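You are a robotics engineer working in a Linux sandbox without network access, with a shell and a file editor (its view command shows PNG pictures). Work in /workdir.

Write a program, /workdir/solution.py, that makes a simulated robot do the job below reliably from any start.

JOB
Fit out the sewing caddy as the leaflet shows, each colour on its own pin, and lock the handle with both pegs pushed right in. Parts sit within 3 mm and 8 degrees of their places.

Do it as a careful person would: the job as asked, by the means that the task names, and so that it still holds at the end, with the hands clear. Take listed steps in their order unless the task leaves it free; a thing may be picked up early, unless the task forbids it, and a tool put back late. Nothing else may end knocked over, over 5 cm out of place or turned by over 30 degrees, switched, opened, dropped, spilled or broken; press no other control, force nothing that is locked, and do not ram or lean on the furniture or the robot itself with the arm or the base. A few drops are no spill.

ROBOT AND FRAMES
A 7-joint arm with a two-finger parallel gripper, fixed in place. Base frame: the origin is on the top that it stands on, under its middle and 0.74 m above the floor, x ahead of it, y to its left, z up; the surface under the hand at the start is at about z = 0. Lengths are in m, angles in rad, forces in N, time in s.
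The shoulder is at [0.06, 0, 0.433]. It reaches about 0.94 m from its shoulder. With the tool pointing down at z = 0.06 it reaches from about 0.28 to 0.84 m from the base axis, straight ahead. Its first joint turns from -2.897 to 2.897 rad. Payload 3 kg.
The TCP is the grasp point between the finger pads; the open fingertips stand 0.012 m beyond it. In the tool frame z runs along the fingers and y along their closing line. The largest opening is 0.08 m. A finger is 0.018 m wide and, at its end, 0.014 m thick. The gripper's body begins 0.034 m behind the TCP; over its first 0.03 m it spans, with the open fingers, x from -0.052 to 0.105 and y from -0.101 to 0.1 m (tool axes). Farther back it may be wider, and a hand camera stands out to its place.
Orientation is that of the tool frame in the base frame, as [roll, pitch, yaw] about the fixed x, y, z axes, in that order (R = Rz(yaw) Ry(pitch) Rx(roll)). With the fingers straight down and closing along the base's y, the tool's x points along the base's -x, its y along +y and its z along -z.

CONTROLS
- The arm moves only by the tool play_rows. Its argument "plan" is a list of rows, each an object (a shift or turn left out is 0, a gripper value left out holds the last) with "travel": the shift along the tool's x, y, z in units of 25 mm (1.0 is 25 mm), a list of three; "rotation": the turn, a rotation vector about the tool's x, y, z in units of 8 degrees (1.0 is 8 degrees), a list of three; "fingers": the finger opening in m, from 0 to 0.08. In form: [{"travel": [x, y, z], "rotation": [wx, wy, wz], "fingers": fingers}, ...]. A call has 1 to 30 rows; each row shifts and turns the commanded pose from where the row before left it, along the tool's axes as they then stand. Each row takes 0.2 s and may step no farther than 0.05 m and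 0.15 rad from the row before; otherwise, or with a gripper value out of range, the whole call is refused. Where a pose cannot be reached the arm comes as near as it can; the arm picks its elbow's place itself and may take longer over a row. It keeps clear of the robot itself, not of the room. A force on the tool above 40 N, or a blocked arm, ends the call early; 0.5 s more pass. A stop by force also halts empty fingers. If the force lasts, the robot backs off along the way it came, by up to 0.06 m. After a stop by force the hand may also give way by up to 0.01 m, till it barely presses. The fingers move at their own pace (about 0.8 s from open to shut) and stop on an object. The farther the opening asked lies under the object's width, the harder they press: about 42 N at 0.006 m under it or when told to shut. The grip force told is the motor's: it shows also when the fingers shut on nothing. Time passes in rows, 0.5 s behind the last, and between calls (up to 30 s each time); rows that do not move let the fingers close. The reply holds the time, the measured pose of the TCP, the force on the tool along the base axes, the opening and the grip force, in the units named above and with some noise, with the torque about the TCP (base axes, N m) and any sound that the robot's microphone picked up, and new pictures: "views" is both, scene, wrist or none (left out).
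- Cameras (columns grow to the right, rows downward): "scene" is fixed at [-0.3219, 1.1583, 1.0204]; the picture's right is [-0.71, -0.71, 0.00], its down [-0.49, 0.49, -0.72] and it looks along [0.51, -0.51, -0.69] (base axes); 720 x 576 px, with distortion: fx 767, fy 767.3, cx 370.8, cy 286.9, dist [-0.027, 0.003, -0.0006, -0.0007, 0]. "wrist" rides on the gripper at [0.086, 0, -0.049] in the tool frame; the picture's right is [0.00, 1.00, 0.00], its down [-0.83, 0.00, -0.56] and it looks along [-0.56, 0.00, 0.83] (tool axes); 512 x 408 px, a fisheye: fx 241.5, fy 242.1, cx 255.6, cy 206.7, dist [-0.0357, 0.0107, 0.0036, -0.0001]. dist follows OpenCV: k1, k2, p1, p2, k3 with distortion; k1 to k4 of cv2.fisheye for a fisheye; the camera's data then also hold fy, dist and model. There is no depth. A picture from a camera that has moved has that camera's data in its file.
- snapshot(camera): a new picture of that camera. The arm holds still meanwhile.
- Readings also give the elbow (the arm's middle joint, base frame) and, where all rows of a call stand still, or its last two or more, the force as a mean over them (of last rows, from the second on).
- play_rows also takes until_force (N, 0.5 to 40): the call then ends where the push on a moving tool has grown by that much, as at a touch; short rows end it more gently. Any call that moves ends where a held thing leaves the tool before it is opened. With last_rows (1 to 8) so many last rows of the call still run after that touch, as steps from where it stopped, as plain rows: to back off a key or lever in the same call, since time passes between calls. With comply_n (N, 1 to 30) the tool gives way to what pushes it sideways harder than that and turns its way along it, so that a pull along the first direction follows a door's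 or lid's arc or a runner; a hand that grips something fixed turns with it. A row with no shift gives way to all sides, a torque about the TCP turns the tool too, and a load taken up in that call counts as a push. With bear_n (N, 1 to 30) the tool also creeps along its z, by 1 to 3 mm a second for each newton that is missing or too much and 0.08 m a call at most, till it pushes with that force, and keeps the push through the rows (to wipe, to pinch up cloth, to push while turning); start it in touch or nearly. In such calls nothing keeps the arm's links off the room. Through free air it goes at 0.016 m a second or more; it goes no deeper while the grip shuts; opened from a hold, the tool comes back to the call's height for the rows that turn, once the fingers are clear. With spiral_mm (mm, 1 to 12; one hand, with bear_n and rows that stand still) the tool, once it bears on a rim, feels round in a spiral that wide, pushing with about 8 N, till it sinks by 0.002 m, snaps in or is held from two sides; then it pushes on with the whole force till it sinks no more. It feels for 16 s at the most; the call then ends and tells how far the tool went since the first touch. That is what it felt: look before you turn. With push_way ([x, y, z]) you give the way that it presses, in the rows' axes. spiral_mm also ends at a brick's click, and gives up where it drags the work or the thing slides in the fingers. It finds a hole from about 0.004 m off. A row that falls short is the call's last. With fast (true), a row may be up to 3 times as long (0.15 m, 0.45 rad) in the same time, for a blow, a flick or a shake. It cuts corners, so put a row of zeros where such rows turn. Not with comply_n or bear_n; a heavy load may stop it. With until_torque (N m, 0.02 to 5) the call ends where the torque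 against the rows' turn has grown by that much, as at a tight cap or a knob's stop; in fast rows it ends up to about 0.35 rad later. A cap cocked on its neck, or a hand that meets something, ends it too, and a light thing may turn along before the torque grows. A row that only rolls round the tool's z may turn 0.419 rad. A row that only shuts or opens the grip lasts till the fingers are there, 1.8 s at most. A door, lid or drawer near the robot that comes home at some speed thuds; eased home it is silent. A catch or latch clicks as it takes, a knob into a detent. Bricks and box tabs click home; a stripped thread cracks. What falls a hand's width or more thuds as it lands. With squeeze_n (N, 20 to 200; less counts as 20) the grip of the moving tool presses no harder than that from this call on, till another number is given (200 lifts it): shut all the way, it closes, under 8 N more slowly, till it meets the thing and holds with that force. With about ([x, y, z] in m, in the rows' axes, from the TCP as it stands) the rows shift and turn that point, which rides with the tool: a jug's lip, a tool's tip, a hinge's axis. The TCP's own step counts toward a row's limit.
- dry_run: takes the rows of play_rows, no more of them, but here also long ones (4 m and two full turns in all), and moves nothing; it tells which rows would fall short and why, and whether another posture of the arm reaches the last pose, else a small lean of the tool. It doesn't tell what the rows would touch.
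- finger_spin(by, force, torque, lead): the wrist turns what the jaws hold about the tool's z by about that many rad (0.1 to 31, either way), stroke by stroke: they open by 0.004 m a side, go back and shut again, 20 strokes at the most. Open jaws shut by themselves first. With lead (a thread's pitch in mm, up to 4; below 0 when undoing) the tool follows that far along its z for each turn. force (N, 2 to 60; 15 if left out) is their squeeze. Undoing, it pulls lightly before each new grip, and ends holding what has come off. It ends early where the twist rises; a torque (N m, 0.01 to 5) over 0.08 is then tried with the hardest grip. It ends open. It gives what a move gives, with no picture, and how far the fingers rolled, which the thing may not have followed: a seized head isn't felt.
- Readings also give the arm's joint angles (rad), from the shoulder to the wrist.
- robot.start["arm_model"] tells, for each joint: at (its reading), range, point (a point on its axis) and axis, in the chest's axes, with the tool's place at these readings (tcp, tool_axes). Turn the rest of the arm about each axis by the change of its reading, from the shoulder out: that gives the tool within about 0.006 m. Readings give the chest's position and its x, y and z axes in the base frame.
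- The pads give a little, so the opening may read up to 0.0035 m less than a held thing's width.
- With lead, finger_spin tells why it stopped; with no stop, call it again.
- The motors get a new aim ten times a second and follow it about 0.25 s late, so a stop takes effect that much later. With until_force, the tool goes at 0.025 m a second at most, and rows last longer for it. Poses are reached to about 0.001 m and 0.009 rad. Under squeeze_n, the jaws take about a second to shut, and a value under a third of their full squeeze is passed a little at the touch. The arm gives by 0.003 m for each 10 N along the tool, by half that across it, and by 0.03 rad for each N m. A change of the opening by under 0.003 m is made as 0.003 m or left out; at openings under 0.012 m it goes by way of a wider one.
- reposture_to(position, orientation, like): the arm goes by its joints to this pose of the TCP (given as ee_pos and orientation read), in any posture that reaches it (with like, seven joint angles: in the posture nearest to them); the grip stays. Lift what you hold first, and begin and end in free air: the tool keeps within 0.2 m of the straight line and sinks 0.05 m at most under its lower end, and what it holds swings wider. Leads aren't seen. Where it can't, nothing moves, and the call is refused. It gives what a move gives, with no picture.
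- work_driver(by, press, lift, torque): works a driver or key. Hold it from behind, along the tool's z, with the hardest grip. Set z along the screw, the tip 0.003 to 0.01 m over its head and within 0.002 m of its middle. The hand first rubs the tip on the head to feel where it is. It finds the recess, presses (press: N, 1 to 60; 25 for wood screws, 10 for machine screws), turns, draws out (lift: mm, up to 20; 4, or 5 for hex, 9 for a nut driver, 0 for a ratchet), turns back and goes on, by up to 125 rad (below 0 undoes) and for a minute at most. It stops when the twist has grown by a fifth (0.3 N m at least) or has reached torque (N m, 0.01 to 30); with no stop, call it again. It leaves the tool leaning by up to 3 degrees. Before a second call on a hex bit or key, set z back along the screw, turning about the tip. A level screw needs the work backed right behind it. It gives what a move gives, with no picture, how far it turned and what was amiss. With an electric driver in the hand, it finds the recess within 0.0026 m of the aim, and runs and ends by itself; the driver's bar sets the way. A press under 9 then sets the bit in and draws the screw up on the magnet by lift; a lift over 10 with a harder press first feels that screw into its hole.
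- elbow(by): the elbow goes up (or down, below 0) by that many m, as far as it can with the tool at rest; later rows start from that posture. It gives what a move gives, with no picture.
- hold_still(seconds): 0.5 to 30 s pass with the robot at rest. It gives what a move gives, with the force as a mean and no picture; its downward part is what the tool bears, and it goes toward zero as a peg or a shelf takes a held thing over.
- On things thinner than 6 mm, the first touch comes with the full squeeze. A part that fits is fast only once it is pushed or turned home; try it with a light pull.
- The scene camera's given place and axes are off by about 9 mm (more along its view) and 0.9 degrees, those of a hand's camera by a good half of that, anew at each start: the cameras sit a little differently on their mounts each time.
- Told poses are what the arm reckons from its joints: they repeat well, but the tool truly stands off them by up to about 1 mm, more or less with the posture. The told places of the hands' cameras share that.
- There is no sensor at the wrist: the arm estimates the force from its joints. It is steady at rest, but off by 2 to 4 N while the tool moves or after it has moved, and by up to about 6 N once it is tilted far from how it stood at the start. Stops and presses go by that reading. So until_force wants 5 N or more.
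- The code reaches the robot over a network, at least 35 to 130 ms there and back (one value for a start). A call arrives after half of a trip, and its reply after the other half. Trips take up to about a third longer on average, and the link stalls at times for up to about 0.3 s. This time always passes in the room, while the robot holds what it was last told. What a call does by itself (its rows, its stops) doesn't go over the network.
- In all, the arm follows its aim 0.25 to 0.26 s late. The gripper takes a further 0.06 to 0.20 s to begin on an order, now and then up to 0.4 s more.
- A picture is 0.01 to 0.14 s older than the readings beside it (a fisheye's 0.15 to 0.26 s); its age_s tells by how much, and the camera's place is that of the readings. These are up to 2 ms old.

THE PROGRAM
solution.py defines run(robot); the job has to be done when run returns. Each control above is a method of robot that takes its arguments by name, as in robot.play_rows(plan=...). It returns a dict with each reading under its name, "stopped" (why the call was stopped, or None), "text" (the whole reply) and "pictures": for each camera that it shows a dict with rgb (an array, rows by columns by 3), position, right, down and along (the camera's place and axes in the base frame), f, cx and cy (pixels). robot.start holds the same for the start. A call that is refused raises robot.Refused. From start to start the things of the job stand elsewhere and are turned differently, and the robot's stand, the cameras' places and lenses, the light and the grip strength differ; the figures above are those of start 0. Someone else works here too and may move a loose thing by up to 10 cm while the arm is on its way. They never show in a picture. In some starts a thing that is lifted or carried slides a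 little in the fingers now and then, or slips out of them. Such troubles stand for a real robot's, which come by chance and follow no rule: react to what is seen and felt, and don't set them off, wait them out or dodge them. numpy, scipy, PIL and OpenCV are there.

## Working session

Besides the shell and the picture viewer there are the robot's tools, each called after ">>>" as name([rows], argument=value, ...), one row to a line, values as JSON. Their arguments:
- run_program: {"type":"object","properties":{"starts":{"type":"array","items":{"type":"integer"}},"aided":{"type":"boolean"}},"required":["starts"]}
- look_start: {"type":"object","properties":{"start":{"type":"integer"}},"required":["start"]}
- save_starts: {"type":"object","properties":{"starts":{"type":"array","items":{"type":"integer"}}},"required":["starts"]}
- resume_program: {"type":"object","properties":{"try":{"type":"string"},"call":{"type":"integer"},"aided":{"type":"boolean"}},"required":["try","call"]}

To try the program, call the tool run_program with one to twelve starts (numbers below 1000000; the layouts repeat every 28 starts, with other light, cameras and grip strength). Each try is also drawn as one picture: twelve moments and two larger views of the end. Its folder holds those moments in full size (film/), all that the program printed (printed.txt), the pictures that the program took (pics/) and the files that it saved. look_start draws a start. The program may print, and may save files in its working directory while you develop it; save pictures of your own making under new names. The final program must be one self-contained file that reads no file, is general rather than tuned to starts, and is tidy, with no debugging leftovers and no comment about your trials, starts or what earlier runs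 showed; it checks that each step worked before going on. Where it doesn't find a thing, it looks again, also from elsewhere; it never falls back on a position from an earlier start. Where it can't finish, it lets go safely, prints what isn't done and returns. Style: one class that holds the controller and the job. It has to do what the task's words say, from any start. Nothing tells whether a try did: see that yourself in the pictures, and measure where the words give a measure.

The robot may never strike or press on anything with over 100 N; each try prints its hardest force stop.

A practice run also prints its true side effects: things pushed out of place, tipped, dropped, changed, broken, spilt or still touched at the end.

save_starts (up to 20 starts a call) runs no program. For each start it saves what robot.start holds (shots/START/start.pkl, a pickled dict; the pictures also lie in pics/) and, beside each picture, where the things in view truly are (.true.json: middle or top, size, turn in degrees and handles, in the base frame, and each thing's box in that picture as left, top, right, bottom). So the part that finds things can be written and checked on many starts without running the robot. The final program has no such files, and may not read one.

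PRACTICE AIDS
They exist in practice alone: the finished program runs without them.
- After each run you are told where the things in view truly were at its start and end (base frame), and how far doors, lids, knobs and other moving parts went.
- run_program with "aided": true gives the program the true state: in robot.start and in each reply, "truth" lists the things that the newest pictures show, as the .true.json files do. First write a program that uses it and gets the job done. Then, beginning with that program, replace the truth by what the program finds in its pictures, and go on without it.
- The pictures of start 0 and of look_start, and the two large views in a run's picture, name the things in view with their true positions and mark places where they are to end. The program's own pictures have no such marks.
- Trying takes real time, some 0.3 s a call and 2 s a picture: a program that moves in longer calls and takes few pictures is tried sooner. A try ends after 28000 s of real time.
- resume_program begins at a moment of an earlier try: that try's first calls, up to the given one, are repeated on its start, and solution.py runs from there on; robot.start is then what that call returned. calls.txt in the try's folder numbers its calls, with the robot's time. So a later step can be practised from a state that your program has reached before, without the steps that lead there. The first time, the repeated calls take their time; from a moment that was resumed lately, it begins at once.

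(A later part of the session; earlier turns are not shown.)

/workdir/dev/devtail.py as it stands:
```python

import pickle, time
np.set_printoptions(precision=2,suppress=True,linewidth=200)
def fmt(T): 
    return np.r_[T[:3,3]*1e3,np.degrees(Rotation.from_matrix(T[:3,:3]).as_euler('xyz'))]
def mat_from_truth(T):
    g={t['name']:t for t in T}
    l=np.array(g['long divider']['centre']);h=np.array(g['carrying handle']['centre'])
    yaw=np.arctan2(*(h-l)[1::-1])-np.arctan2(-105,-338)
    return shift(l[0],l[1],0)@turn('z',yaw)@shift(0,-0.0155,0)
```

```bash
cd /workdir; ls dev dev/src; cat dev/mk.sh; cat dev/src/00_head.py dev/src/10_geometry.py
```

```text
dev:
ba.py
built.py
caddy_fit.pkl
cal0.pkl
cal1.pkl
cam.py
cols.pkl
devtail.py
ex2.py
exbase.py
kin.py
lib.py
m_caddy.py
m_div.py
m_look.py
m_mat.py
m_plate.py
m_small.py
mat_fit.pkl
metro.py
mk.sh
mont.py
orth.py
src
t1.py
t10.py
t2.py
t3.py
t4.py
t5.py
t6.py
t7.py
t8.py
t9.py
x_survey.py

dev/src:
00_head.py
10_geometry.py
20_models.py
25_consts.py
30_arm.py
40_fit.py
45_look.py
#!/bin/bash
cd /workdir/dev; if [ -n "$1" ]; then cat src/*.py devtail.py "$@" > ../solution.py; else cat src/*.py > ../solution.py; fi
python -m py_compile ../solution.py && wc -l ../solution.py
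"""Fits out the sewing caddy.

Every thing is modelled as boxes and turned pieces. The models are found in the pictures by
colour and outline, fitted to the edges there, and used to pick grasps that clear the rest.
"""
from collections import namedtuple
from types import SimpleNamespace

import cv2
import numpy as np
from numpy.linalg import norm
from scipy.spatial.transform import Rotation

MM = 0.001
DEG = np.pi / 180
UP = np.array([0.0, 0.0, 1.0])

Shape = namedtuple("Shape", "boxes cones lathes drums colours middle radius")


# ---------------------------------------------------------------- poses

def pose(rotation=np.eye(3), place=(0, 0, 0)):
    matrix = np.eye(4)
    matrix[:3, :3], matrix[:3, 3] = rotation, place
    return matrix


def shift(x=0.0, y=0.0, z=0.0):
    return pose(place=(x, y, z))


def turn(axis, angle):
    return pose(Rotation.from_euler(axis, angle).as_matrix())


def twist(vector):
    """The pose of a shift (first three numbers) and a rotation vector."""
    return pose(Rotation.from_rotvec(vector[3:]).as_matrix(), vector[:3])


def untwist(matrix):
    return np.r_[matrix[:3, 3], Rotation.from_matrix(matrix[:3, :3]).as_rotvec()]


def inverse(matrix):
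    return np.linalg.inv(matrix)


def apply(matrix, points):
    """Points moved by one pose, or by each of a stack of poses."""
    place = matrix[:3, 3] if matrix.ndim == 2 else matrix[..., None, :3, 3]
    return np.asarray(points) @ np.swapaxes(matrix[..., :3, :3], -1, -2) + place


def unit(vector):
    return vector / (norm(vector, axis=-1, keepdims=True) + 1e-12)


def along(axis, place):
    """A pose at the place with its z along the axis and its y level."""
    z = unit(np.asarray(axis, float))
    y = unit(np.cross(UP, z)) if abs(z[2]) < 0.99999 else np.array([0.0, 1.0, 0.0])
    return pose(np.c_[np.cross(y, z), y, z], place)


def gap(one, other):
    """The distance and the angle between two poses."""
    step = untwist(inverse(one) @ other)
    return norm(step[:3]), norm(step[3:])


def blend(one, other, share):
    return one @ twist(untwist(inverse(one) @ other) * share)


def slant(axis, other=(0, 0, 1)):
    return np.arccos(np.clip(np.dot(axis, other), -1, 1))


def levers(frame, points, slopes):
    """How values with these slopes at the points change as the points shift and turn with the frame."""
    slopes = slopes @ frame[:3, :3]
    return np.c_[slopes, np.cross(apply(inverse(frame), points), slopes)]


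# ---------------------------------------------------------------- shapes

def box(x0, x1, y0, y1, z0, z1, colour):
    return "box", np.array([sorted((x0, x1)), sorted((y0, y1)), sorted((z0, z1))]).T * MM, colour


def lathe(profile, x=0.0, y=0.0):
    """A turned piece: rows of radius, height and the colour up to that point."""
    return "lathe", np.array([(x, y) + row[:2] for row in profile]) * MM, [row[2] for row in profile[1:]]


def solid(*pieces):
    """Gathers boxes and turned pieces (given in mm) into one shape."""
    boxes = [piece for piece in pieces if piece[0] == "box"]
    lathes = [piece for piece in pieces if piece[0] == "lathe"]
    cones = [np.c_[rows[:-1], rows[1:, 2:]] for _, rows, _ in lathes]
    hulls = [corners for _, corners, _ in boxes]
    drums = [(*rows[0, :2], rows[:, 2].max(), rows[:, 3].min(), rows[:, 3].max()) for _, rows, _ in lathes]
    ends = np.array(hulls + [[(x - r, y - r, z0), (x + r, y + r, z1)] for x, y, r, z0, z1 in drums])
    low, high = ends[:, 0].min(0), ends[:, 1].max(0)
    return Shape(np.array(hulls).reshape(-1, 2, 3), np.vstack(cones + [np.zeros((0, 6))]),
                 [piece[1:] for piece in lathes], np.array(drums).reshape(-1, 5),
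                 [piece[2] for piece in boxes] + [colour for piece in lathes for colour in piece[2]],
                 (low + high) / 2, norm(high - low) / 2)


def cast(shape, where, eye, rays):
    """How far each ray from the eye goes till it meets the shape, and which face that is."""
    eye, rays = apply(inverse(where), eye), rays @ where[:3, :3]
    depth, face = np.full(len(rays), np.inf), np.full(len(rays), -1)
    aim = shape.middle - eye
    near = np.flatnonzero(norm(aim - rays * np.maximum(rays @ aim, 0)[:, None], axis=1) < shape.radius)
    if not len(near):
        return depth, face
    rays = np.where(np.abs(rays[near]) < 1e-4, 1e-4, rays[near])
    ends = (shape.boxes - eye)[None] / rays[:, None, None]
    enter, leave = ends.min(2).max(2), ends.max(2).min(2)
    hits = [np.where((enter < leave) & (enter > 0), enter, np.inf)]
    x, y, r0, z0, r1, z1 = shape.cones.T
    t0, dt = (z0 - eye[2]) / rays[:, 2:], (z1 - z0) / rays[:, 2:]
    ax, ay = eye[0] - x + t0 * rays[:, :1], eye[1] - y + t0 * rays[:, 1:2]
    bx, by = dt * rays[:, :1], dt * rays[:, 1:2]
    a, b = bx * bx + by * by - (r1 - r0) ** 2, ax * bx + ay * by - r0 * (r1 - r0)
    with np.errstate(invalid="ignore", divide="ignore"):
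        root = np.sqrt(b * b - a * (ax * ax + ay * ay - r0 * r0))
        share = np.array([(-b - root) / a, (-b + root) / a])
        t = t0 + share * dt
        hits.append(np.where((share >= 0) & (share <= 1) & (t > 0), t, np.inf).min(0))
    hits = np.hstack(hits)
    depth[near] = hits.min(1)
    face[near] = np.where(np.isfinite(depth[near]), hits.argmin(1), -1)
    return depth, face


def distance(shape, where, points, within=0.05):
    """Signed distance of the points from the shape, up to a limit; turned pieces count as full drums."""
    local = apply(inverse(where), points.reshape(-1, 3))
    least = np.full(len(local), within)
    near = np.flatnonzero(norm(local - shape.middle, axis=1) < shape.radius + within)
    x, y, z = local[near].T
    offsets = [[np.abs(v - (low + high) / 2) - (high - low) / 2 for v, (low, high) in zip((x, y, z), corners.T)]
               for corners in shape.boxes]
    offsets += [[np.hypot(x - x0, y - y0) - r, np.abs(z - (z0 + z1) / 2) - (z1 - z0) / 2]
                for x0, y0, r, z0, z1 in shape.drums]
    least[near] = np.min([norm(np.maximum(d, 0), axis=0) + np.minimum(np.max(d, 0), 0) for d in offsets], 0)
    return np.minimum(least, within).reshape(points.shape[:-1])


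def spread(length, spacing):
    count = max(1, int(round(length / spacing)))
    return (np.arange(count)[:, None] + 0.5) / count


def skin(shape, spacing):
    """Points all over the shape's faces, edges included."""
    patches = []
    for corners in shape.boxes:
        ticks = [np.linspace(low, high, int(np.ceil((high - low) / spacing)) + 1) for low, high in corners.T]
        grid = np.stack(np.meshgrid(*ticks), -1).reshape(-1, 3)
        patches.append(grid[((grid == corners[0]) | (grid == corners[1])).any(1)])
    for x, y, r0, z0, r1, z1 in shape.cones:
        rings = np.linspace((r0, z0), (r1, z1), int(np.ceil(np.hypot(r1 - r0, z1 - z0) / spacing)) + 1)
        rings = [(r, z, 2 * np.pi * spread(2 * np.pi * r, spacing)) for r, z in rings]
        patches.append(np.vstack([np.c_[x + r * np.cos(a), y + r * np.sin(a), z + 0 * a] for r, z, a in rings]))
    return np.vstack(patches)


def outline(shape, where, eye, spacing):
    """Points and directions of the shape's creases and contours as seen from the eye (shape's frame)."""
    eye = apply(inverse(where), eye)
    points, tangents = [np.zeros((0, 3))], [np.zeros((0, 3))]

    def line(start, end):
        shares = spread(norm(end - start), spacing)
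        points.append(start + shares * (end - start))
        tangents.append(np.tile(unit(end - start), (len(shares), 1)))

    for corners in shape.boxes:
        for axis in range(3):
            u, v = (axis + 1) % 3, (axis + 2) % 3
            for i, j in ((0, 0), (0, 1), (1, 0), (1, 1)):
                faces_eye = (eye[u] > corners[i, u]) == i or (eye[v] > corners[j, v]) == j
                if faces_eye and corners[1, axis] - corners[0, axis] > spacing / 2:
                    ends = corners.copy()
                    ends[:, u], ends[:, v] = corners[i, u], corners[j, v]
                    line(*ends)
    for rows, colours in shape.lathes:
        centre, r, z = np.r_[rows[0, :2], 0], rows[:, 2], rows[:, 3]
        away, bearing = np.hypot(*(eye - centre)[:2]) + 1e-9, np.arctan2(*(eye - centre)[1::-1])
        steps = unit(np.c_[np.diff(r), np.diff(z)])
        for k, (dr, dz) in enumerate(steps):
            cosine = (r[k] + dr / dz * (eye[2] - z[k])) / away if dz > 0.01 else 2
            if abs(cosine) < 1 and np.hypot(r[k + 1] - r[k], z[k + 1] - z[k]) > spacing / 3:
                for angle in bearing + np.arccos(cosine) * np.array([1, -1]):
                    radial = np.array([np.cos(angle), np.sin(angle), 0])
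                    line(centre + r[k] * radial + z[k] * UP, centre + r[k + 1] * radial + z[k + 1] * UP)
        for k in np.flatnonzero(r > 0):
            angles = 2 * np.pi * spread(2 * np.pi * r[k], spacing)[:, 0]
            before, after = max(k - 1, 0), min(k, len(steps) - 1)
            facing = [dz * (away * np.cos(angles - bearing) - r[k]) > dr * (eye[2] - z[k])
                      for dr, dz in steps[[before, after]]]
            crease = before == after or steps[before] @ steps[after] < 0.75 or colours[before] != colours[after]
            angles = angles[facing[0] | facing[1] if crease else facing[0] != facing[1]]
            points.append(centre + np.c_[r[k] * np.cos(angles), r[k] * np.sin(angles), z[k] + 0 * angles])
            tangents.append(np.c_[-np.sin(angles), np.cos(angles), 0 * angles])
    return np.vstack(points), np.vstack(tangents)


# ---------------------------------------------------------------- lenses

def told_camera(picture):
    axes = Rotation.from_matrix(np.transpose([picture["right"], picture["down"], picture["along"]]))
    return pose(axes.as_matrix(), picture["position"])


def project(lens, camera, points):
    """Pixels of points for a camera at the given pose."""
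    x, y, z = np.moveaxis((points - camera[:3, 3]) @ camera[:3, :3], -1, 0)
    k, radius = lens["dist"], np.hypot(x, y) + 1e-12
    if lens["model"] == "fisheye":
        angle = np.arctan2(radius, z)
        scale = angle * np.polyval([*k[3::-1], 1], angle * angle) / radius
    else:
        z = np.maximum(z, 0.3 * radius + 1e-6)
        scale = np.polyval([k[4], k[1], k[0], 1], (radius / z) ** 2) / z
    return np.stack([lens["cx"] + lens["f"] * scale * x, lens["cy"] + lens["fy"] * scale * y], -1)


def sight(lens, camera, pixels):
    """Unit rays through pixels for a camera at the given pose."""
    x, y = (pixels[..., 0] - lens["cx"]) / lens["f"], (pixels[..., 1] - lens["cy"]) / lens["fy"]
    k, fisheye = lens["dist"], lens["model"] == "fisheye"
    bent = true = np.hypot(x, y) + 1e-12
    for _ in range(6):
        true = bent / np.polyval([*k[3::-1], 1] if fisheye else [k[4], k[1], k[0], 1], true * true)
    angle = true if fisheye else np.arctan(true)
    return np.stack([np.sin(angle) * x / bent, np.sin(angle) * y / bent, np.cos(angle)], -1) @ camera[:3, :3].T


def sample(image, pixels):
    """The image's values at any array of pixels."""
    flat = pixels.reshape(-1, 2).astype(np.float32)
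    padded = np.resize(flat, (len(flat) // 1024 + 1, 1024, 2)) if len(flat) else np.zeros((1, 1, 2), np.float32)
    values = cv2.remap(image, padded, None, cv2.INTER_LINEAR)
    return values.reshape(-1, *image.shape[2:])[:len(flat)].reshape(pixels.shape[:-1] + image.shape[2:])
```

```bash
cd /workdir; cat dev/src/20_models.py dev/src/25_consts.py
```

```text
# ---------------------------------------------------------------- the things (sizes in mm)

SIDES = (1, -1)
PINS = dict(red=-102, orange=-64, yellow=-19, green=19, blue=64, purple=102)
FLOOR = 20

CADDY = solid(
    box(-126, 126, -81, 81, 10, FLOOR, "felt"),
    *[box(-135, 135, 81 * s, 90 * s, 10, 50, "walnut") for s in SIDES],
    *[box(126 * s, 135 * s, -81, 81, 10, 50, "walnut") for s in SIDES],
    *[box(120.5 * s, 126 * s, 3.4 * t, 8 * t, FLOOR, 47.5, "walnut") for s in SIDES for t in SIDES],
    *[box(x + 3.4 * t, x + 8 * t, 75.5 * s, 81 * s, FLOOR, 47.5, "walnut")
      for x in (-42, 42) for s in SIDES for t in SIDES],
    *[box(146 * s, 151 * s, -13.5, 13.5, 11, 49.5, "brass") for s in SIDES],
    *[box(135 * s, 146 * s, 8.4 * t, 13.5 * t, 11, 49.5, "brass") for s in SIDES for t in SIDES],
    *[lathe([(2.5, FLOOR), (2.5, 51.5, "brass"), (1.8, 54.5, "brass"), (0, 54.5, "brass")], x, 43)
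      for x in PINS.values()],
    lathe([(28, FLOOR), (28, 28.5, "wood"), (24, 28.5, "wood"), (24, FLOOR, "wood")], -82, -42),
    lathe([(16.2, FLOOR), (16.2, 40, "wood"), (11.3, 40, "wood"), (11.3, FLOOR, "wood")], -18, -42),
    lathe([(12, FLOOR), (12, 46, "wood"), (6.4, 46, "wood")], 21, -42),
    lathe([(6.4, 46), (4.7, 58, "wood"), (0, 58, "wood")], 21, -42),
    lathe([(13, FLOOR), (13, 50, "wood"), (2, 50, "wood")], 83, -42),
    lathe([(2, 50), (2, 66, "brass"), (0, 66, "brass")], 83, -42))
LONG_DIVIDER = solid(
    box(-38.6, 38.6, -3, 3, 0, 36, "wood"),
    *[box(45.4 * s, 125.5 * s, -3, 3, 0, 36, "wood") for s in SIDES],
    *[box(38.6 * s, 45.4 * s, -3, 3, 0, 18, "wood") for s in SIDES])
CROSS_DIVIDER = solid(
    box(-80.5, 80.5, -3, 3, 18, 36, "wood"), *[box(3.4 * s, 80.5 * s, -3, 3, 0, 18, "wood") for s in SIDES])
HANDLE = solid(
    box(-145.5, 145.5, -7, 7, 111, 126, "walnut"),
    *[box(135.5 * s, 145.5 * s, -7.8, 7.8, 0, 111, "walnut") for s in SIDES])
REELS = {colour: solid(lathe([
    (3.3, 8), (3.3, 0, "black"), (14.5, 0, "wood"), (14.5, 3.5, "wood"), (13.6, 3.5, "wood"), (13.6, 48.5, colour),
    (14.5, 48.5, "wood"), (14.5, 52, "wood"), (3.3, 52, "wood"), (3.3, 44, "black")])) for colour in PINS}
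PINCUSHION = solid(lathe([
    (0, 0), (23, 0, "wood"), (23, 37, "wood"), (22, 37, "wood"),
    *[(22 * np.cos(a), 37 + 20 * np.sin(a), "velvet") for a in np.arange(15, 91, 15) * DEG]]))
THIMBLE = solid(lathe([(0, 0), (10.3, 0, "steel"), (9.3, 18, "steel"), (7.5, 22, "steel"), (0, 22, "shine")]))
NEEDLE_CASE = solid(lathe([
    (0, 0), (10, 0, "black"), (10, 51.5, "black"), (11, 51.5, "brass"), (11, 67, "brass"), (7, 74, "brass"),
    (0, 74, "brass")]))
BOBBIN = solid(lathe([(2.7, 0), (10.5, 0, "pink"), (10.5, 12, "pink"), (2.7, 12, "pink"), (2.7, 0, "black")]))
PEG = solid(lathe([(0, 0), (9, 0, "cream"), (9, 16, "cream"), (3.9, 16, "cream")]),
            lathe([(3.9, 16), (3.9, 37, "wood"), (1.9, 40, "wood"), (0, 40, "wood")]))

MAT_TOP = 9
MAT = solid(box(-360, 360, -262, 262, 5, MAT_TOP - 0.3, "wood"), box(-352, 352, -254, 254, 8, MAT_TOP, "mat"))
FIXTURES = solid(
    box(-1200, 1200, -1200, 1200, -50, 0, "wood"), box(-1200, 1200, 275, 400, 0, 900, "paper"),
    *[box(224 * s, 242 * s, -218, -192, MAT_TOP, 17, "wood") for s in SIDES],
    *[box(206 * s, 217 * s, -213, -197, MAT_TOP, 22, "wood") for s in SIDES],
    *[box(x - 7, x + 7, 7, 24, MAT_TOP, 17, "wood") for x in (-93, 93)],
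    *[box(x - 8.5, x + 8.5, y - 7, y + 7, MAT_TOP, 17, "wood") for x in (-215, -275) for y in (-100, 12)],
    *[box(-352, -324, y - 12, y + 12, MAT_TOP, 27, "wood") for y in (-230, 51)],
    box(323, 357, -7, 28, MAT_TOP, 25, "wood"))
LEAFLET = solid(box(-210, 210, 0, 3, 0, 297, "paper"))
LEAFLET_ON_MAT = shift(0, 62.6 * MM, 15 * MM) @ turn("x", -30.8 * DEG)
PEDESTAL = solid(box(-300, 147, -217, 217, 67, 102, "black"), lathe([(100, 102), (100, 520, "paper")], 50, 0))

PAD_LINES = np.array([[(8.8, 1.5, 9.4), (8.8, 7, 9.4)], [(8.8, 9.4, 8), (8.8, 9.4, -5)],
                      [(-6.9, 6, -6.6), (-6.9, 1.5, -6.6)]])
BODY = solid(box(-22, 22, -103, 103, -108, -32, "paper"))
PALM = solid(
    box(-20, 20, -101, 101, -108, -34, "paper"), box(-52, -20, -17, 17, -80, -43, "black"),
    box(76, 108, -13, 13, -80, -48, "black"), box(20, 90, -10, 10, -96, -72, "black"),
    lathe([(44, -158), (44, -108, "paper")]), lathe([(36, -150), (36, -112, "paper"), (0, -112, "paper")], -37, -37))


def fingers(opening):
    y = opening / 2 / MM
    return solid(*[box(-x, x, (y + inner) * s, (y + outer) * s, z0, z1, "black") for s in SIDES
                   for x, inner, outer, z0, z1 in ((9, 0, 14, -6, 12), (10, 7, 20, -16, -6), (10.5, 12, 26, -34, -16))])


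def pad_edges(opening):
    """Points and directions of the pads' tips, outer edges and far top edges, as the hand's camera sees them."""
    ends = PAD_LINES * MM + (0, opening / 2, 0)
    ends = np.vstack([ends, ends * (1, -1, 1)])
    ways = ends[:, 1:] - ends[:, :1]
    return (ends[:, :1] + spread(8, 1) * ways).reshape(-1, 3), unit(ways[:, 0]).repeat(8, 0)


def thing(name, shape, where=None, **more):
    return SimpleNamespace(name=name, shape=shape, pose=where, held=False, **more)


def kit():
    """The parts in the leaflet's order.

    A seat is the part's pose in the caddy, the entry how far it has to be from there to be clear.
    A hold is a point (x, z) of the part and how far the TCP stays behind that point.
    """
    def part(name, shape, seat, entry, width, holds, facing=np.eye(4), turned=True):
        return thing(name, shape, seat=shift(*np.multiply(seat, MM)) @ facing, entry=entry * MM, width=width * MM,
                     holds=np.multiply(holds, MM), turned=turned, points=skin(shape, 6 * MM), done=False)

    return [
        part("long divider", LONG_DIVIDER, (0, 0, FLOOR), 30, 6, [(0, 30, 6)], turned=False),
        *[part("cross divider", CROSS_DIVIDER, (42 * s, 0, FLOOR), 30, 6, [(17, 30, 3), (-17, 30, 3)],
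               turn("z", 90 * DEG), turned=False) for s in SIDES],
        *[part(f"{colour} reel", REELS[colour], (x, 43, FLOOR), 34.5, 29, [(0, 42, 0), (0, 46, 3)])
          for colour, x in PINS.items()],
        part("pincushion", PINCUSHION, (-82, -42, FLOOR), 8.5, 46, [(0, 32, 4), (0, 34, 8)]),
        part("thimble", THIMBLE, (21, -42, 46), 12, 20, [(0, 11, 4), (0, 13, 7)]),
        part("needle case", NEEDLE_CASE, (-18, -42, FLOOR), 20, 22, [(0, 60, 0), (0, 60, 6)]),
        part("bobbin", BOBBIN, (83, -42, 50), 16, 21, [(0, 6, 8), (0, 8, 8.5)]),
        part("handle", HANDLE, (0, 0, 16), 33.5, 16, [(0, 118, 0), (30, 118, 0), (-30, 118, 0)], turned=False),
        *[part("peg", PEG, (167 * s, 0, 36), 24, 18, [(0, 5, 6), (0, 5, 8.5)], turn("y", -90 * DEG * s))
          for s in SIDES]]


# ---------------------------------------------------------------- settings

WRIST_RADIUS = 0.07
SPINS = np.array([turn("z", angle) for angle in np.arange(0, 360, 15) * DEG])
FLIP = turn("x", np.pi)
GAMMA = 1.6
HUB = np.array([0.4, 0, 0])
DETOURS = [(level, 0) for level in np.arange(0.06, 0.3, 0.025)] + [(0.25, 0.05), (0.3, 0.1), (0.35, 0.2)]


def slack(across, up, tilt, spin):
    """How far a fit may move a thing (mm and degrees), along and about the axes that it is told in."""
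    return np.array([across * MM, across * MM, up * MM, tilt * DEG, tilt * DEG, spin * DEG])


FIXED = slack(1e-3, 1e-3, 1e-3, 1e-3)


CAMERA_PLACE = np.array([0.086, 0, -0.048])
CAMERA_RAY = np.array([-np.sin(20 * DEG), 0, np.cos(20 * DEG)])
```

```bash
cd /workdir; cat dev/src/30_arm.py dev/src/40_fit.py dev/src/45_look.py
```

```text
class CaddyFitter:
    """The robot's controller and the job."""

    def __init__(self, robot):
        self.robot = robot
        model, chest = robot.start["arm_model"], robot.start["chest position"]
        self.home, self.limits = np.array(model["at"]), np.array(model["range"])
        self.pivots, self.axes = np.array(model["point"]) + chest, unit(np.array(model["axis"]))
        self.home_tool = pose(Rotation.from_matrix(np.transpose(model["tool_axes"])).as_matrix(),
                              np.add(model["tcp"], chest))
        self.palm_points = skin(PALM, 11 * MM)
        self.views = []
        self.mat, self.fixtures = thing("mat", MAT), thing("fixtures", FIXTURES)
        self.leaflet, self.caddy = thing("leaflet", LEAFLET), thing("caddy", CADDY)
        self.parts = kit()
        self.things = [self.mat, self.fixtures, self.leaflet, self.caddy,
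                       thing("pedestal", PEDESTAL, np.eye(4)), *self.parts]
        self.note(robot.start)
        self.mount = self.told_mount = inverse(self.tool) @ told_camera(robot.start["pictures"]["wrist"])

    # ------------------------------------------------------------ kinematics

    def forward(self, joints):
        """Tool poses, joint places and joint axes for a stack of postures."""
        chain, places, axes = np.eye(4)[None].repeat(len(joints), 0), [], []
        for angles, pivot, axis in zip((joints - self.home).T, self.pivots, self.axes):
            places.append(chain[:, :3, :3] @ pivot + chain[:, :3, 3])
            axes.append(chain[:, :3, :3] @ axis)
            link = np.eye(4)[None].repeat(len(joints), 0)
            link[:, :3, :3] = Rotation.from_rotvec(np.outer(angles, axis)).as_matrix()
            link[:, :3, 3] = pivot - link[:, :3, :3] @ pivot
            chain = chain @ link
        return chain @ self.home_tool, np.stack(places, 1), np.stack(axes, 1)

    def postures(self, goals, seed=None):
        """Joint angles for a stack of tool poses, and how far each stays from its limits (-1: no way)."""
        if seed is None:
            wrist = goals[:, :3, 3] - 0.2 * goals[:, :3, 2] - self.pivots[0]
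            seed = np.tile([0, 0.4, 0, 2.1, 0, 0.65, 0], (len(goals), 1))
            seed[:, 0] = np.arctan2(wrist[:, 1], wrist[:, 0])
            neutral = self.forward(seed)[0]
            x, y = np.einsum("nij,nik->knj", neutral[:, :3, :2], goals[:, :3, :2])
            roll = np.arctan2(x[:, 1] - y[:, 0], x[:, 0] + y[:, 1])
            seed[:, 6] = (roll - self.limits[6].mean() + np.pi) % (2 * np.pi) - np.pi + self.limits[6].mean()
        joints = np.broadcast_to(seed, (len(goals), 7))
        low, high = self.limits.T
        for left in range(50, 0, -1):
            tools, places, axes = self.forward(joints)
            turns = Rotation.from_matrix(goals[:, :3, :3] @ tools[:, :3, :3].transpose(0, 2, 1)).as_rotvec()
            error = np.c_[goals[:, :3, 3] - tools[:, :3, 3], 0.3 * turns]
            levers = np.dstack([np.cross(axes, tools[:, None, :3, 3] - places), 0.3 * axes])
            jacobian = levers.transpose(0, 2, 1)
            solver = levers @ inverse(jacobian @ levers + 1e-4 * np.eye(6))
            ease = np.maximum(low + 0.35 - joints, 0) - np.maximum(joints - high + 0.35, 0)
            ease[:, 2] -= 0.15 * joints[:, 2]
            ease = ease[..., None] * (left > 8)
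            step = (solver @ (error[..., None] - jacobian @ ease) + ease)[..., 0]
            joints = np.clip(joints + step / np.maximum(1, np.abs(step).max(1, keepdims=True) / 0.3), low, high)
        margin = np.minimum(joints - low, high - joints).min(1)
        return joints, np.where(norm(error, axis=1) < 1 * MM, margin, -1)

    # ------------------------------------------------------------ moving

    def note(self, reply):
        """Takes in a reply's readings; tells whether the call ran to its end."""
        self.tool = pose(Rotation.from_euler("xyz", reply["orientation"]).as_matrix(), reply["ee_pos"])
        self.joints, self.opening = np.array(reply["joint angles"]), reply["width"]
        self.reply = reply
        return not reply["stopped"] and not any("out of reach" in key for key in reply)

    def play(self, rows, **options):
        return all(self.note(self.robot.play_rows(plan=rows[k:k + 30], **options)) for k in range(0, len(rows), 30))

    def move(self, goal, pace=0.025, rest=2, **options):
        """Moves the tool straight to a pose, by at most `pace` a row."""
        way, spin = goal[:3, 3] - self.tool[:3, 3], untwist(inverse(self.tool) @ goal)[3:]
        count = int(np.ceil(max(norm(way) / pace, norm(spin) / 0.1, 1)))
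        axes = [self.tool[:3, :3] @ Rotation.from_rotvec(spin * k / count).as_matrix() for k in range(count)]
        rows = [{"travel": list(way @ frame / count / (25 * MM)), "rotation": list(spin / count / (8 * DEG))}
                for frame in axes]
        return self.play(rows + [{}] * rest, **options)

    def grip(self, opening):
        self.play([{"fingers": float(np.clip(opening, 0, 0.08))}])

    def travel(self, goal, joints):
        """Takes the tool to a pose and posture, by the least detour that leaves enough room."""
        far, turned = gap(self.tool, goal)
        if far < 0.02 and turned < 0.15:
            return self.move(goal)
        hub = HUB if self.mat.pose is None else apply(self.mat.pose, (0, -0.2, 0))
        for level, inward in DETOURS:
            tops = [shift(z=max(level - end[2, 3], 0)) @ end for end in (self.tool, goal)]
            ends = np.array([shift(*inward * unit((hub - top[:3, 3])[:2])) @ top for top in tops])
            raised, margins = self.postures(ends, np.array([self.joints, joints]))
            tools, places, _ = self.forward(np.linspace(*raised, 25))
            if margins.min() > 0 and self.room(tools, places) > 22 * MM:
                break
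        else:
            return False
        if not all(gap(self.tool, stop)[0] < 2 * MM or self.move(stop, rest=0) for stop in (tops[0], ends[0])):
            return False
        try:
            reply = self.robot.reposture_to(
                position=list(ends[1, :3, 3]), like=list(raised[1]),
                orientation=list(Rotation.from_matrix(ends[1, :3, :3]).as_euler("xyz")))
        except self.robot.Refused:
            return False
        return self.note(reply) and (not inward or self.move(tops[1], rest=0)) and self.move(goal)

    # ------------------------------------------------------------ clearance

    def obstacles(self):
        return [other for other in self.things if other.pose is not None and not other.held]

    def room(self, tools, places):
        """The least distance of hand, wrist and load from the things along a path."""
        points = np.vstack([self.palm_points, skin(fingers(self.opening), 8 * MM)]
                           + [apply(part.pose, part.points) for part in self.parts if part.held])
        points = apply(tools, points)
        return min(min(distance(other.shape, other.pose, points).min(),
                       distance(other.shape, other.pose, places[:, 5:], 0.12).min() - WRIST_RADIUS)
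                   for other in self.obstacles())

    def rate(self, paths, opening, part=None):
        """Costs and first postures of short paths (a stack of stacks of tool poses); inf where barred."""
        tilt = np.arccos(np.clip(-paths[:, -1, 2, 2], -1, 1))
        cost = np.where(tilt < 75 * DEG, (tilt / (30 * DEG)) ** 2, np.inf)
        joints = np.zeros((len(paths), 7))
        tips = skin(fingers(opening), 4.5 * MM)
        for other in self.obstacles():
            free = np.flatnonzero(np.isfinite(cost))
            for points, least, ample in ((self.palm_points, 2 * MM, 14 * MM), (tips, 0.5 * MM, 6 * MM)):
                if len(free) and (other is not part or points is not tips):
                    room = distance(other.shape, other.pose, apply(paths[free], points), ample).min((1, 2))
                    cost[free] += np.where(room > least, 3 * ((ample - room) / (ample - least)) ** 2, np.inf)
        free = np.flatnonzero(np.isfinite(cost))
        if len(free):
            last, last_margin = self.postures(paths[free, -1])
            joints[free], first_margin = self.postures(paths[free, 0], last)
            margin, wrists = np.minimum(first_margin, last_margin), self.forward(last)[1][:, 5:]
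            room = np.min([distance(other.shape, other.pose, wrists, 0.1).min(1) for other in self.obstacles()], 0)
            cost[free] += np.where((margin > 0.08) & (room > WRIST_RADIUS),
                                   30 * np.maximum(0.35 - margin, 0) ** 2, np.inf)
        return cost, joints

    # ------------------------------------------------------------ seeing

    def add_view(self, picture, on_hand=True):
        """Keeps a picture. For the hand's camera, its told place and the tool's reading are averaged."""
        light = cv2.GaussianBlur((picture["rgb"].astype(np.float32) / 255) ** GAMMA, (0, 0), 0.6)
        tool = blend(self.tool, told_camera(picture) @ inverse(self.told_mount), 0.5) if on_hand else self.tool
        view = SimpleNamespace(
            lens=picture, light=light, on_hand=on_hand, tool=tool, opening=self.opening, nudge=np.zeros(6),
            slack=slack(0.2, 0.2, 0.07, 0.07) if on_hand else slack(10, 15, 1, 1))
        self.views = self.views[-11:] + [view]
        return view

    def look(self):
        """A picture of the hand's camera, taken at rest."""
        self.play([{}] * 2, views="wrist")
        return self.add_view(self.reply["pictures"]["wrist"])

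    def camera(self, view):
        return (view.tool @ self.mount if view.on_hand else told_camera(view.lens)) @ twist(view.nudge)

    @staticmethod
    def placed(item, view):
        return view.tool @ item.pose if item.held else item.pose

    def in_sight(self, points, view):
        """Which points lie in the picture and behind no known thing."""
        camera, lens = self.camera(view), view.lens
        pixels, eye = project(lens, camera, points), camera[:3, 3]
        seen = ((pixels > 4) & (pixels < np.array(view.light.shape[1::-1]) - 5)).all(1)
        if view.on_hand:
            seen &= norm(pixels - (lens["cx"], lens["cy"]), axis=1) < 1.01 * lens["f"]
        screens = [(other.shape, self.placed(other, view)) for other in self.things
                   if other.pose is not None and other is not self.fixtures]
        for shape, where in screens + [(BODY, view.tool), (fingers(view.opening), view.tool)]:
            rays = points[seen] - eye
            seen[seen] = cast(shape, where, eye, unit(rays))[0] > norm(rays, axis=1) - 1.5 * MM
        return seen

    def edges(self, item, view, spacing=3.5):
        """The visible points and directions of a thing's outline, about `spacing` pixels apart."""
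        where, eye = self.placed(item, view), self.camera(view)[:3, 3]
        away = max(norm(apply(where, item.shape.middle) - eye), 1.2 * item.shape.radius)
        points, tangents = outline(item.shape, where, eye, spacing * away / view.lens["f"])
        points = apply(where, points)
        seen = self.in_sight(points, view)
        return points[seen], tangents[seen] @ where[:3, :3].T

    def match(self, view, camera, points, tangents, reach):
        """Finds the best edge within `reach` pixels across each outline point.

        Gives how far it is, how that changes as the point moves, and how much it is to be trusted.
        """
        pixels = project(view.lens, camera, points)
        spans = (project(view.lens, camera, points[:, None] + 1e-6 * np.eye(3)) - pixels[:, None]) / 1e-6
        ways = unit((spans * tangents[..., None]).sum(1))
        normals = ways[:, ::-1] * (1, -1)
        ticks = np.arange(-reach - 1, reach + 1.01, 0.5)
        lines = pixels[:, None] + ticks[:, None] * normals[:, None]
        profile = sum(sample(view.light, lines + side * ways[:, None]) for side in (-1.2, 0, 1.2)) / 3
        profile /= (profile.mean((1, 2), keepdims=True) + 0.003) ** 0.7
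        slope = norm(profile[:, 2:] - profile[:, :-2], axis=2)
        before, peak, after = slope[:, :-2], slope[:, 1:-1], slope[:, 2:]
        merit = peak * (peak >= before) * (peak > after) * np.exp(-2 * (ticks[2:-2] / reach) ** 2)
        best = np.arange(len(points)), merit.argmax(1)
        between = 0.25 * (before - after)[best] / ((before - 2 * peak + after)[best] - 1e-9)
        offsets = ticks[2:-2][best[1]] + np.clip(between, -0.5, 0.5)
        trust = np.clip((peak[best] - 0.04) / 0.16, 0, 1) * (merit[best] > 0) / (1 + (4 * offsets / reach) ** 2)
        return offsets, (spans * normals[:, None]).sum(2), trust

    def refine(self, slacks, views, reaches=(4, 3, 2, 1.5), calibrate=False):
        """Fits things, given as pairs with their slack, to the edges in the views.

        With `calibrate`, the place of the hand's camera is fitted too, helped by the finger pads.
        """
        sigma = np.concatenate([given for _, given in slacks] + [view.slack for view in views]
                               + [slack(6, 8, 0.7, 0.7) if calibrate else FIXED])
        moved = np.array([np.zeros(6) for _ in slacks] + [view.nudge for view in views] + [np.zeros(6)])
        for reach in reaches:
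            normal, pull = np.diag(sigma ** -2), -moved.ravel() / sigma ** 2
            pivots = [pose(place=apply(item.pose, item.shape.middle)) for item, _ in slacks]
            for j, view in enumerate(views, len(slacks)):
                marks = [(*self.edges(item, view), i, item.held) for i, (item, _) in enumerate(slacks)]
                if calibrate and view.on_hand:
                    points, tangents = pad_edges(view.opening)
                    marks.append((apply(view.tool, points), tangents @ view.tool[:3, :3].T, None, True))
                for points, tangents, i, held in marks:
                    camera = view.tool @ self.mount if held and view.on_hand else self.camera(view)
                    offsets, slopes, trust = self.match(view, camera, points, tangents, reach)
                    jacobian = np.zeros((len(points), len(moved), 6))
                    if i is not None:
                        jacobian[:, i] = levers(view.tool @ pivots[i] if held else pivots[i], points, slopes)
                    jacobian[:, j] = -levers(camera, points, slopes) * (not held)
                    jacobian[:, -1] = -levers(camera, points, slopes) * view.on_hand
                    jacobian = jacobian.reshape(-1, len(sigma))
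                    normal += jacobian.T @ (jacobian * trust[:, None])
                    pull += jacobian.T @ (trust * offsets)
            steps = np.linalg.solve(normal, pull).reshape(-1, 6)
            moved += steps
            for (item, _), pivot, step in zip(slacks, pivots, steps):
                item.pose = pivot @ twist(step) @ inverse(pivot) @ item.pose
            for view, nudge in zip(views, moved[len(slacks):]):
                view.nudge = nudge.copy()
            self.mount = self.mount @ twist(steps[-1])

    def view_from(self, target, away, heading=None, lean=20 * DEG):
        """Looks at a point from this far, with the camera's side toward the heading if that can be."""
        reach = shift(*-(CAMERA_PLACE + away * CAMERA_RAY))
        goals = shift(*target) @ SPINS @ turn("y", -lean) @ FLIP @ reach
        cost, joints = self.rate(goals[:, None], self.opening)
        side = self.tool[:2, 0] if heading is None else heading[:2]
        cost -= 2 * SPINS[:, :2, 0] @ unit(side)
        for best in np.argsort(cost)[:3]:
            if np.isfinite(cost[best]) and self.travel(goals[best], joints[best]):
                return self.look()
        return None

    def set_mat(self, where):
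        self.mat.pose = self.fixtures.pose = where
        self.leaflet.pose = where @ LEAFLET_ON_MAT
```

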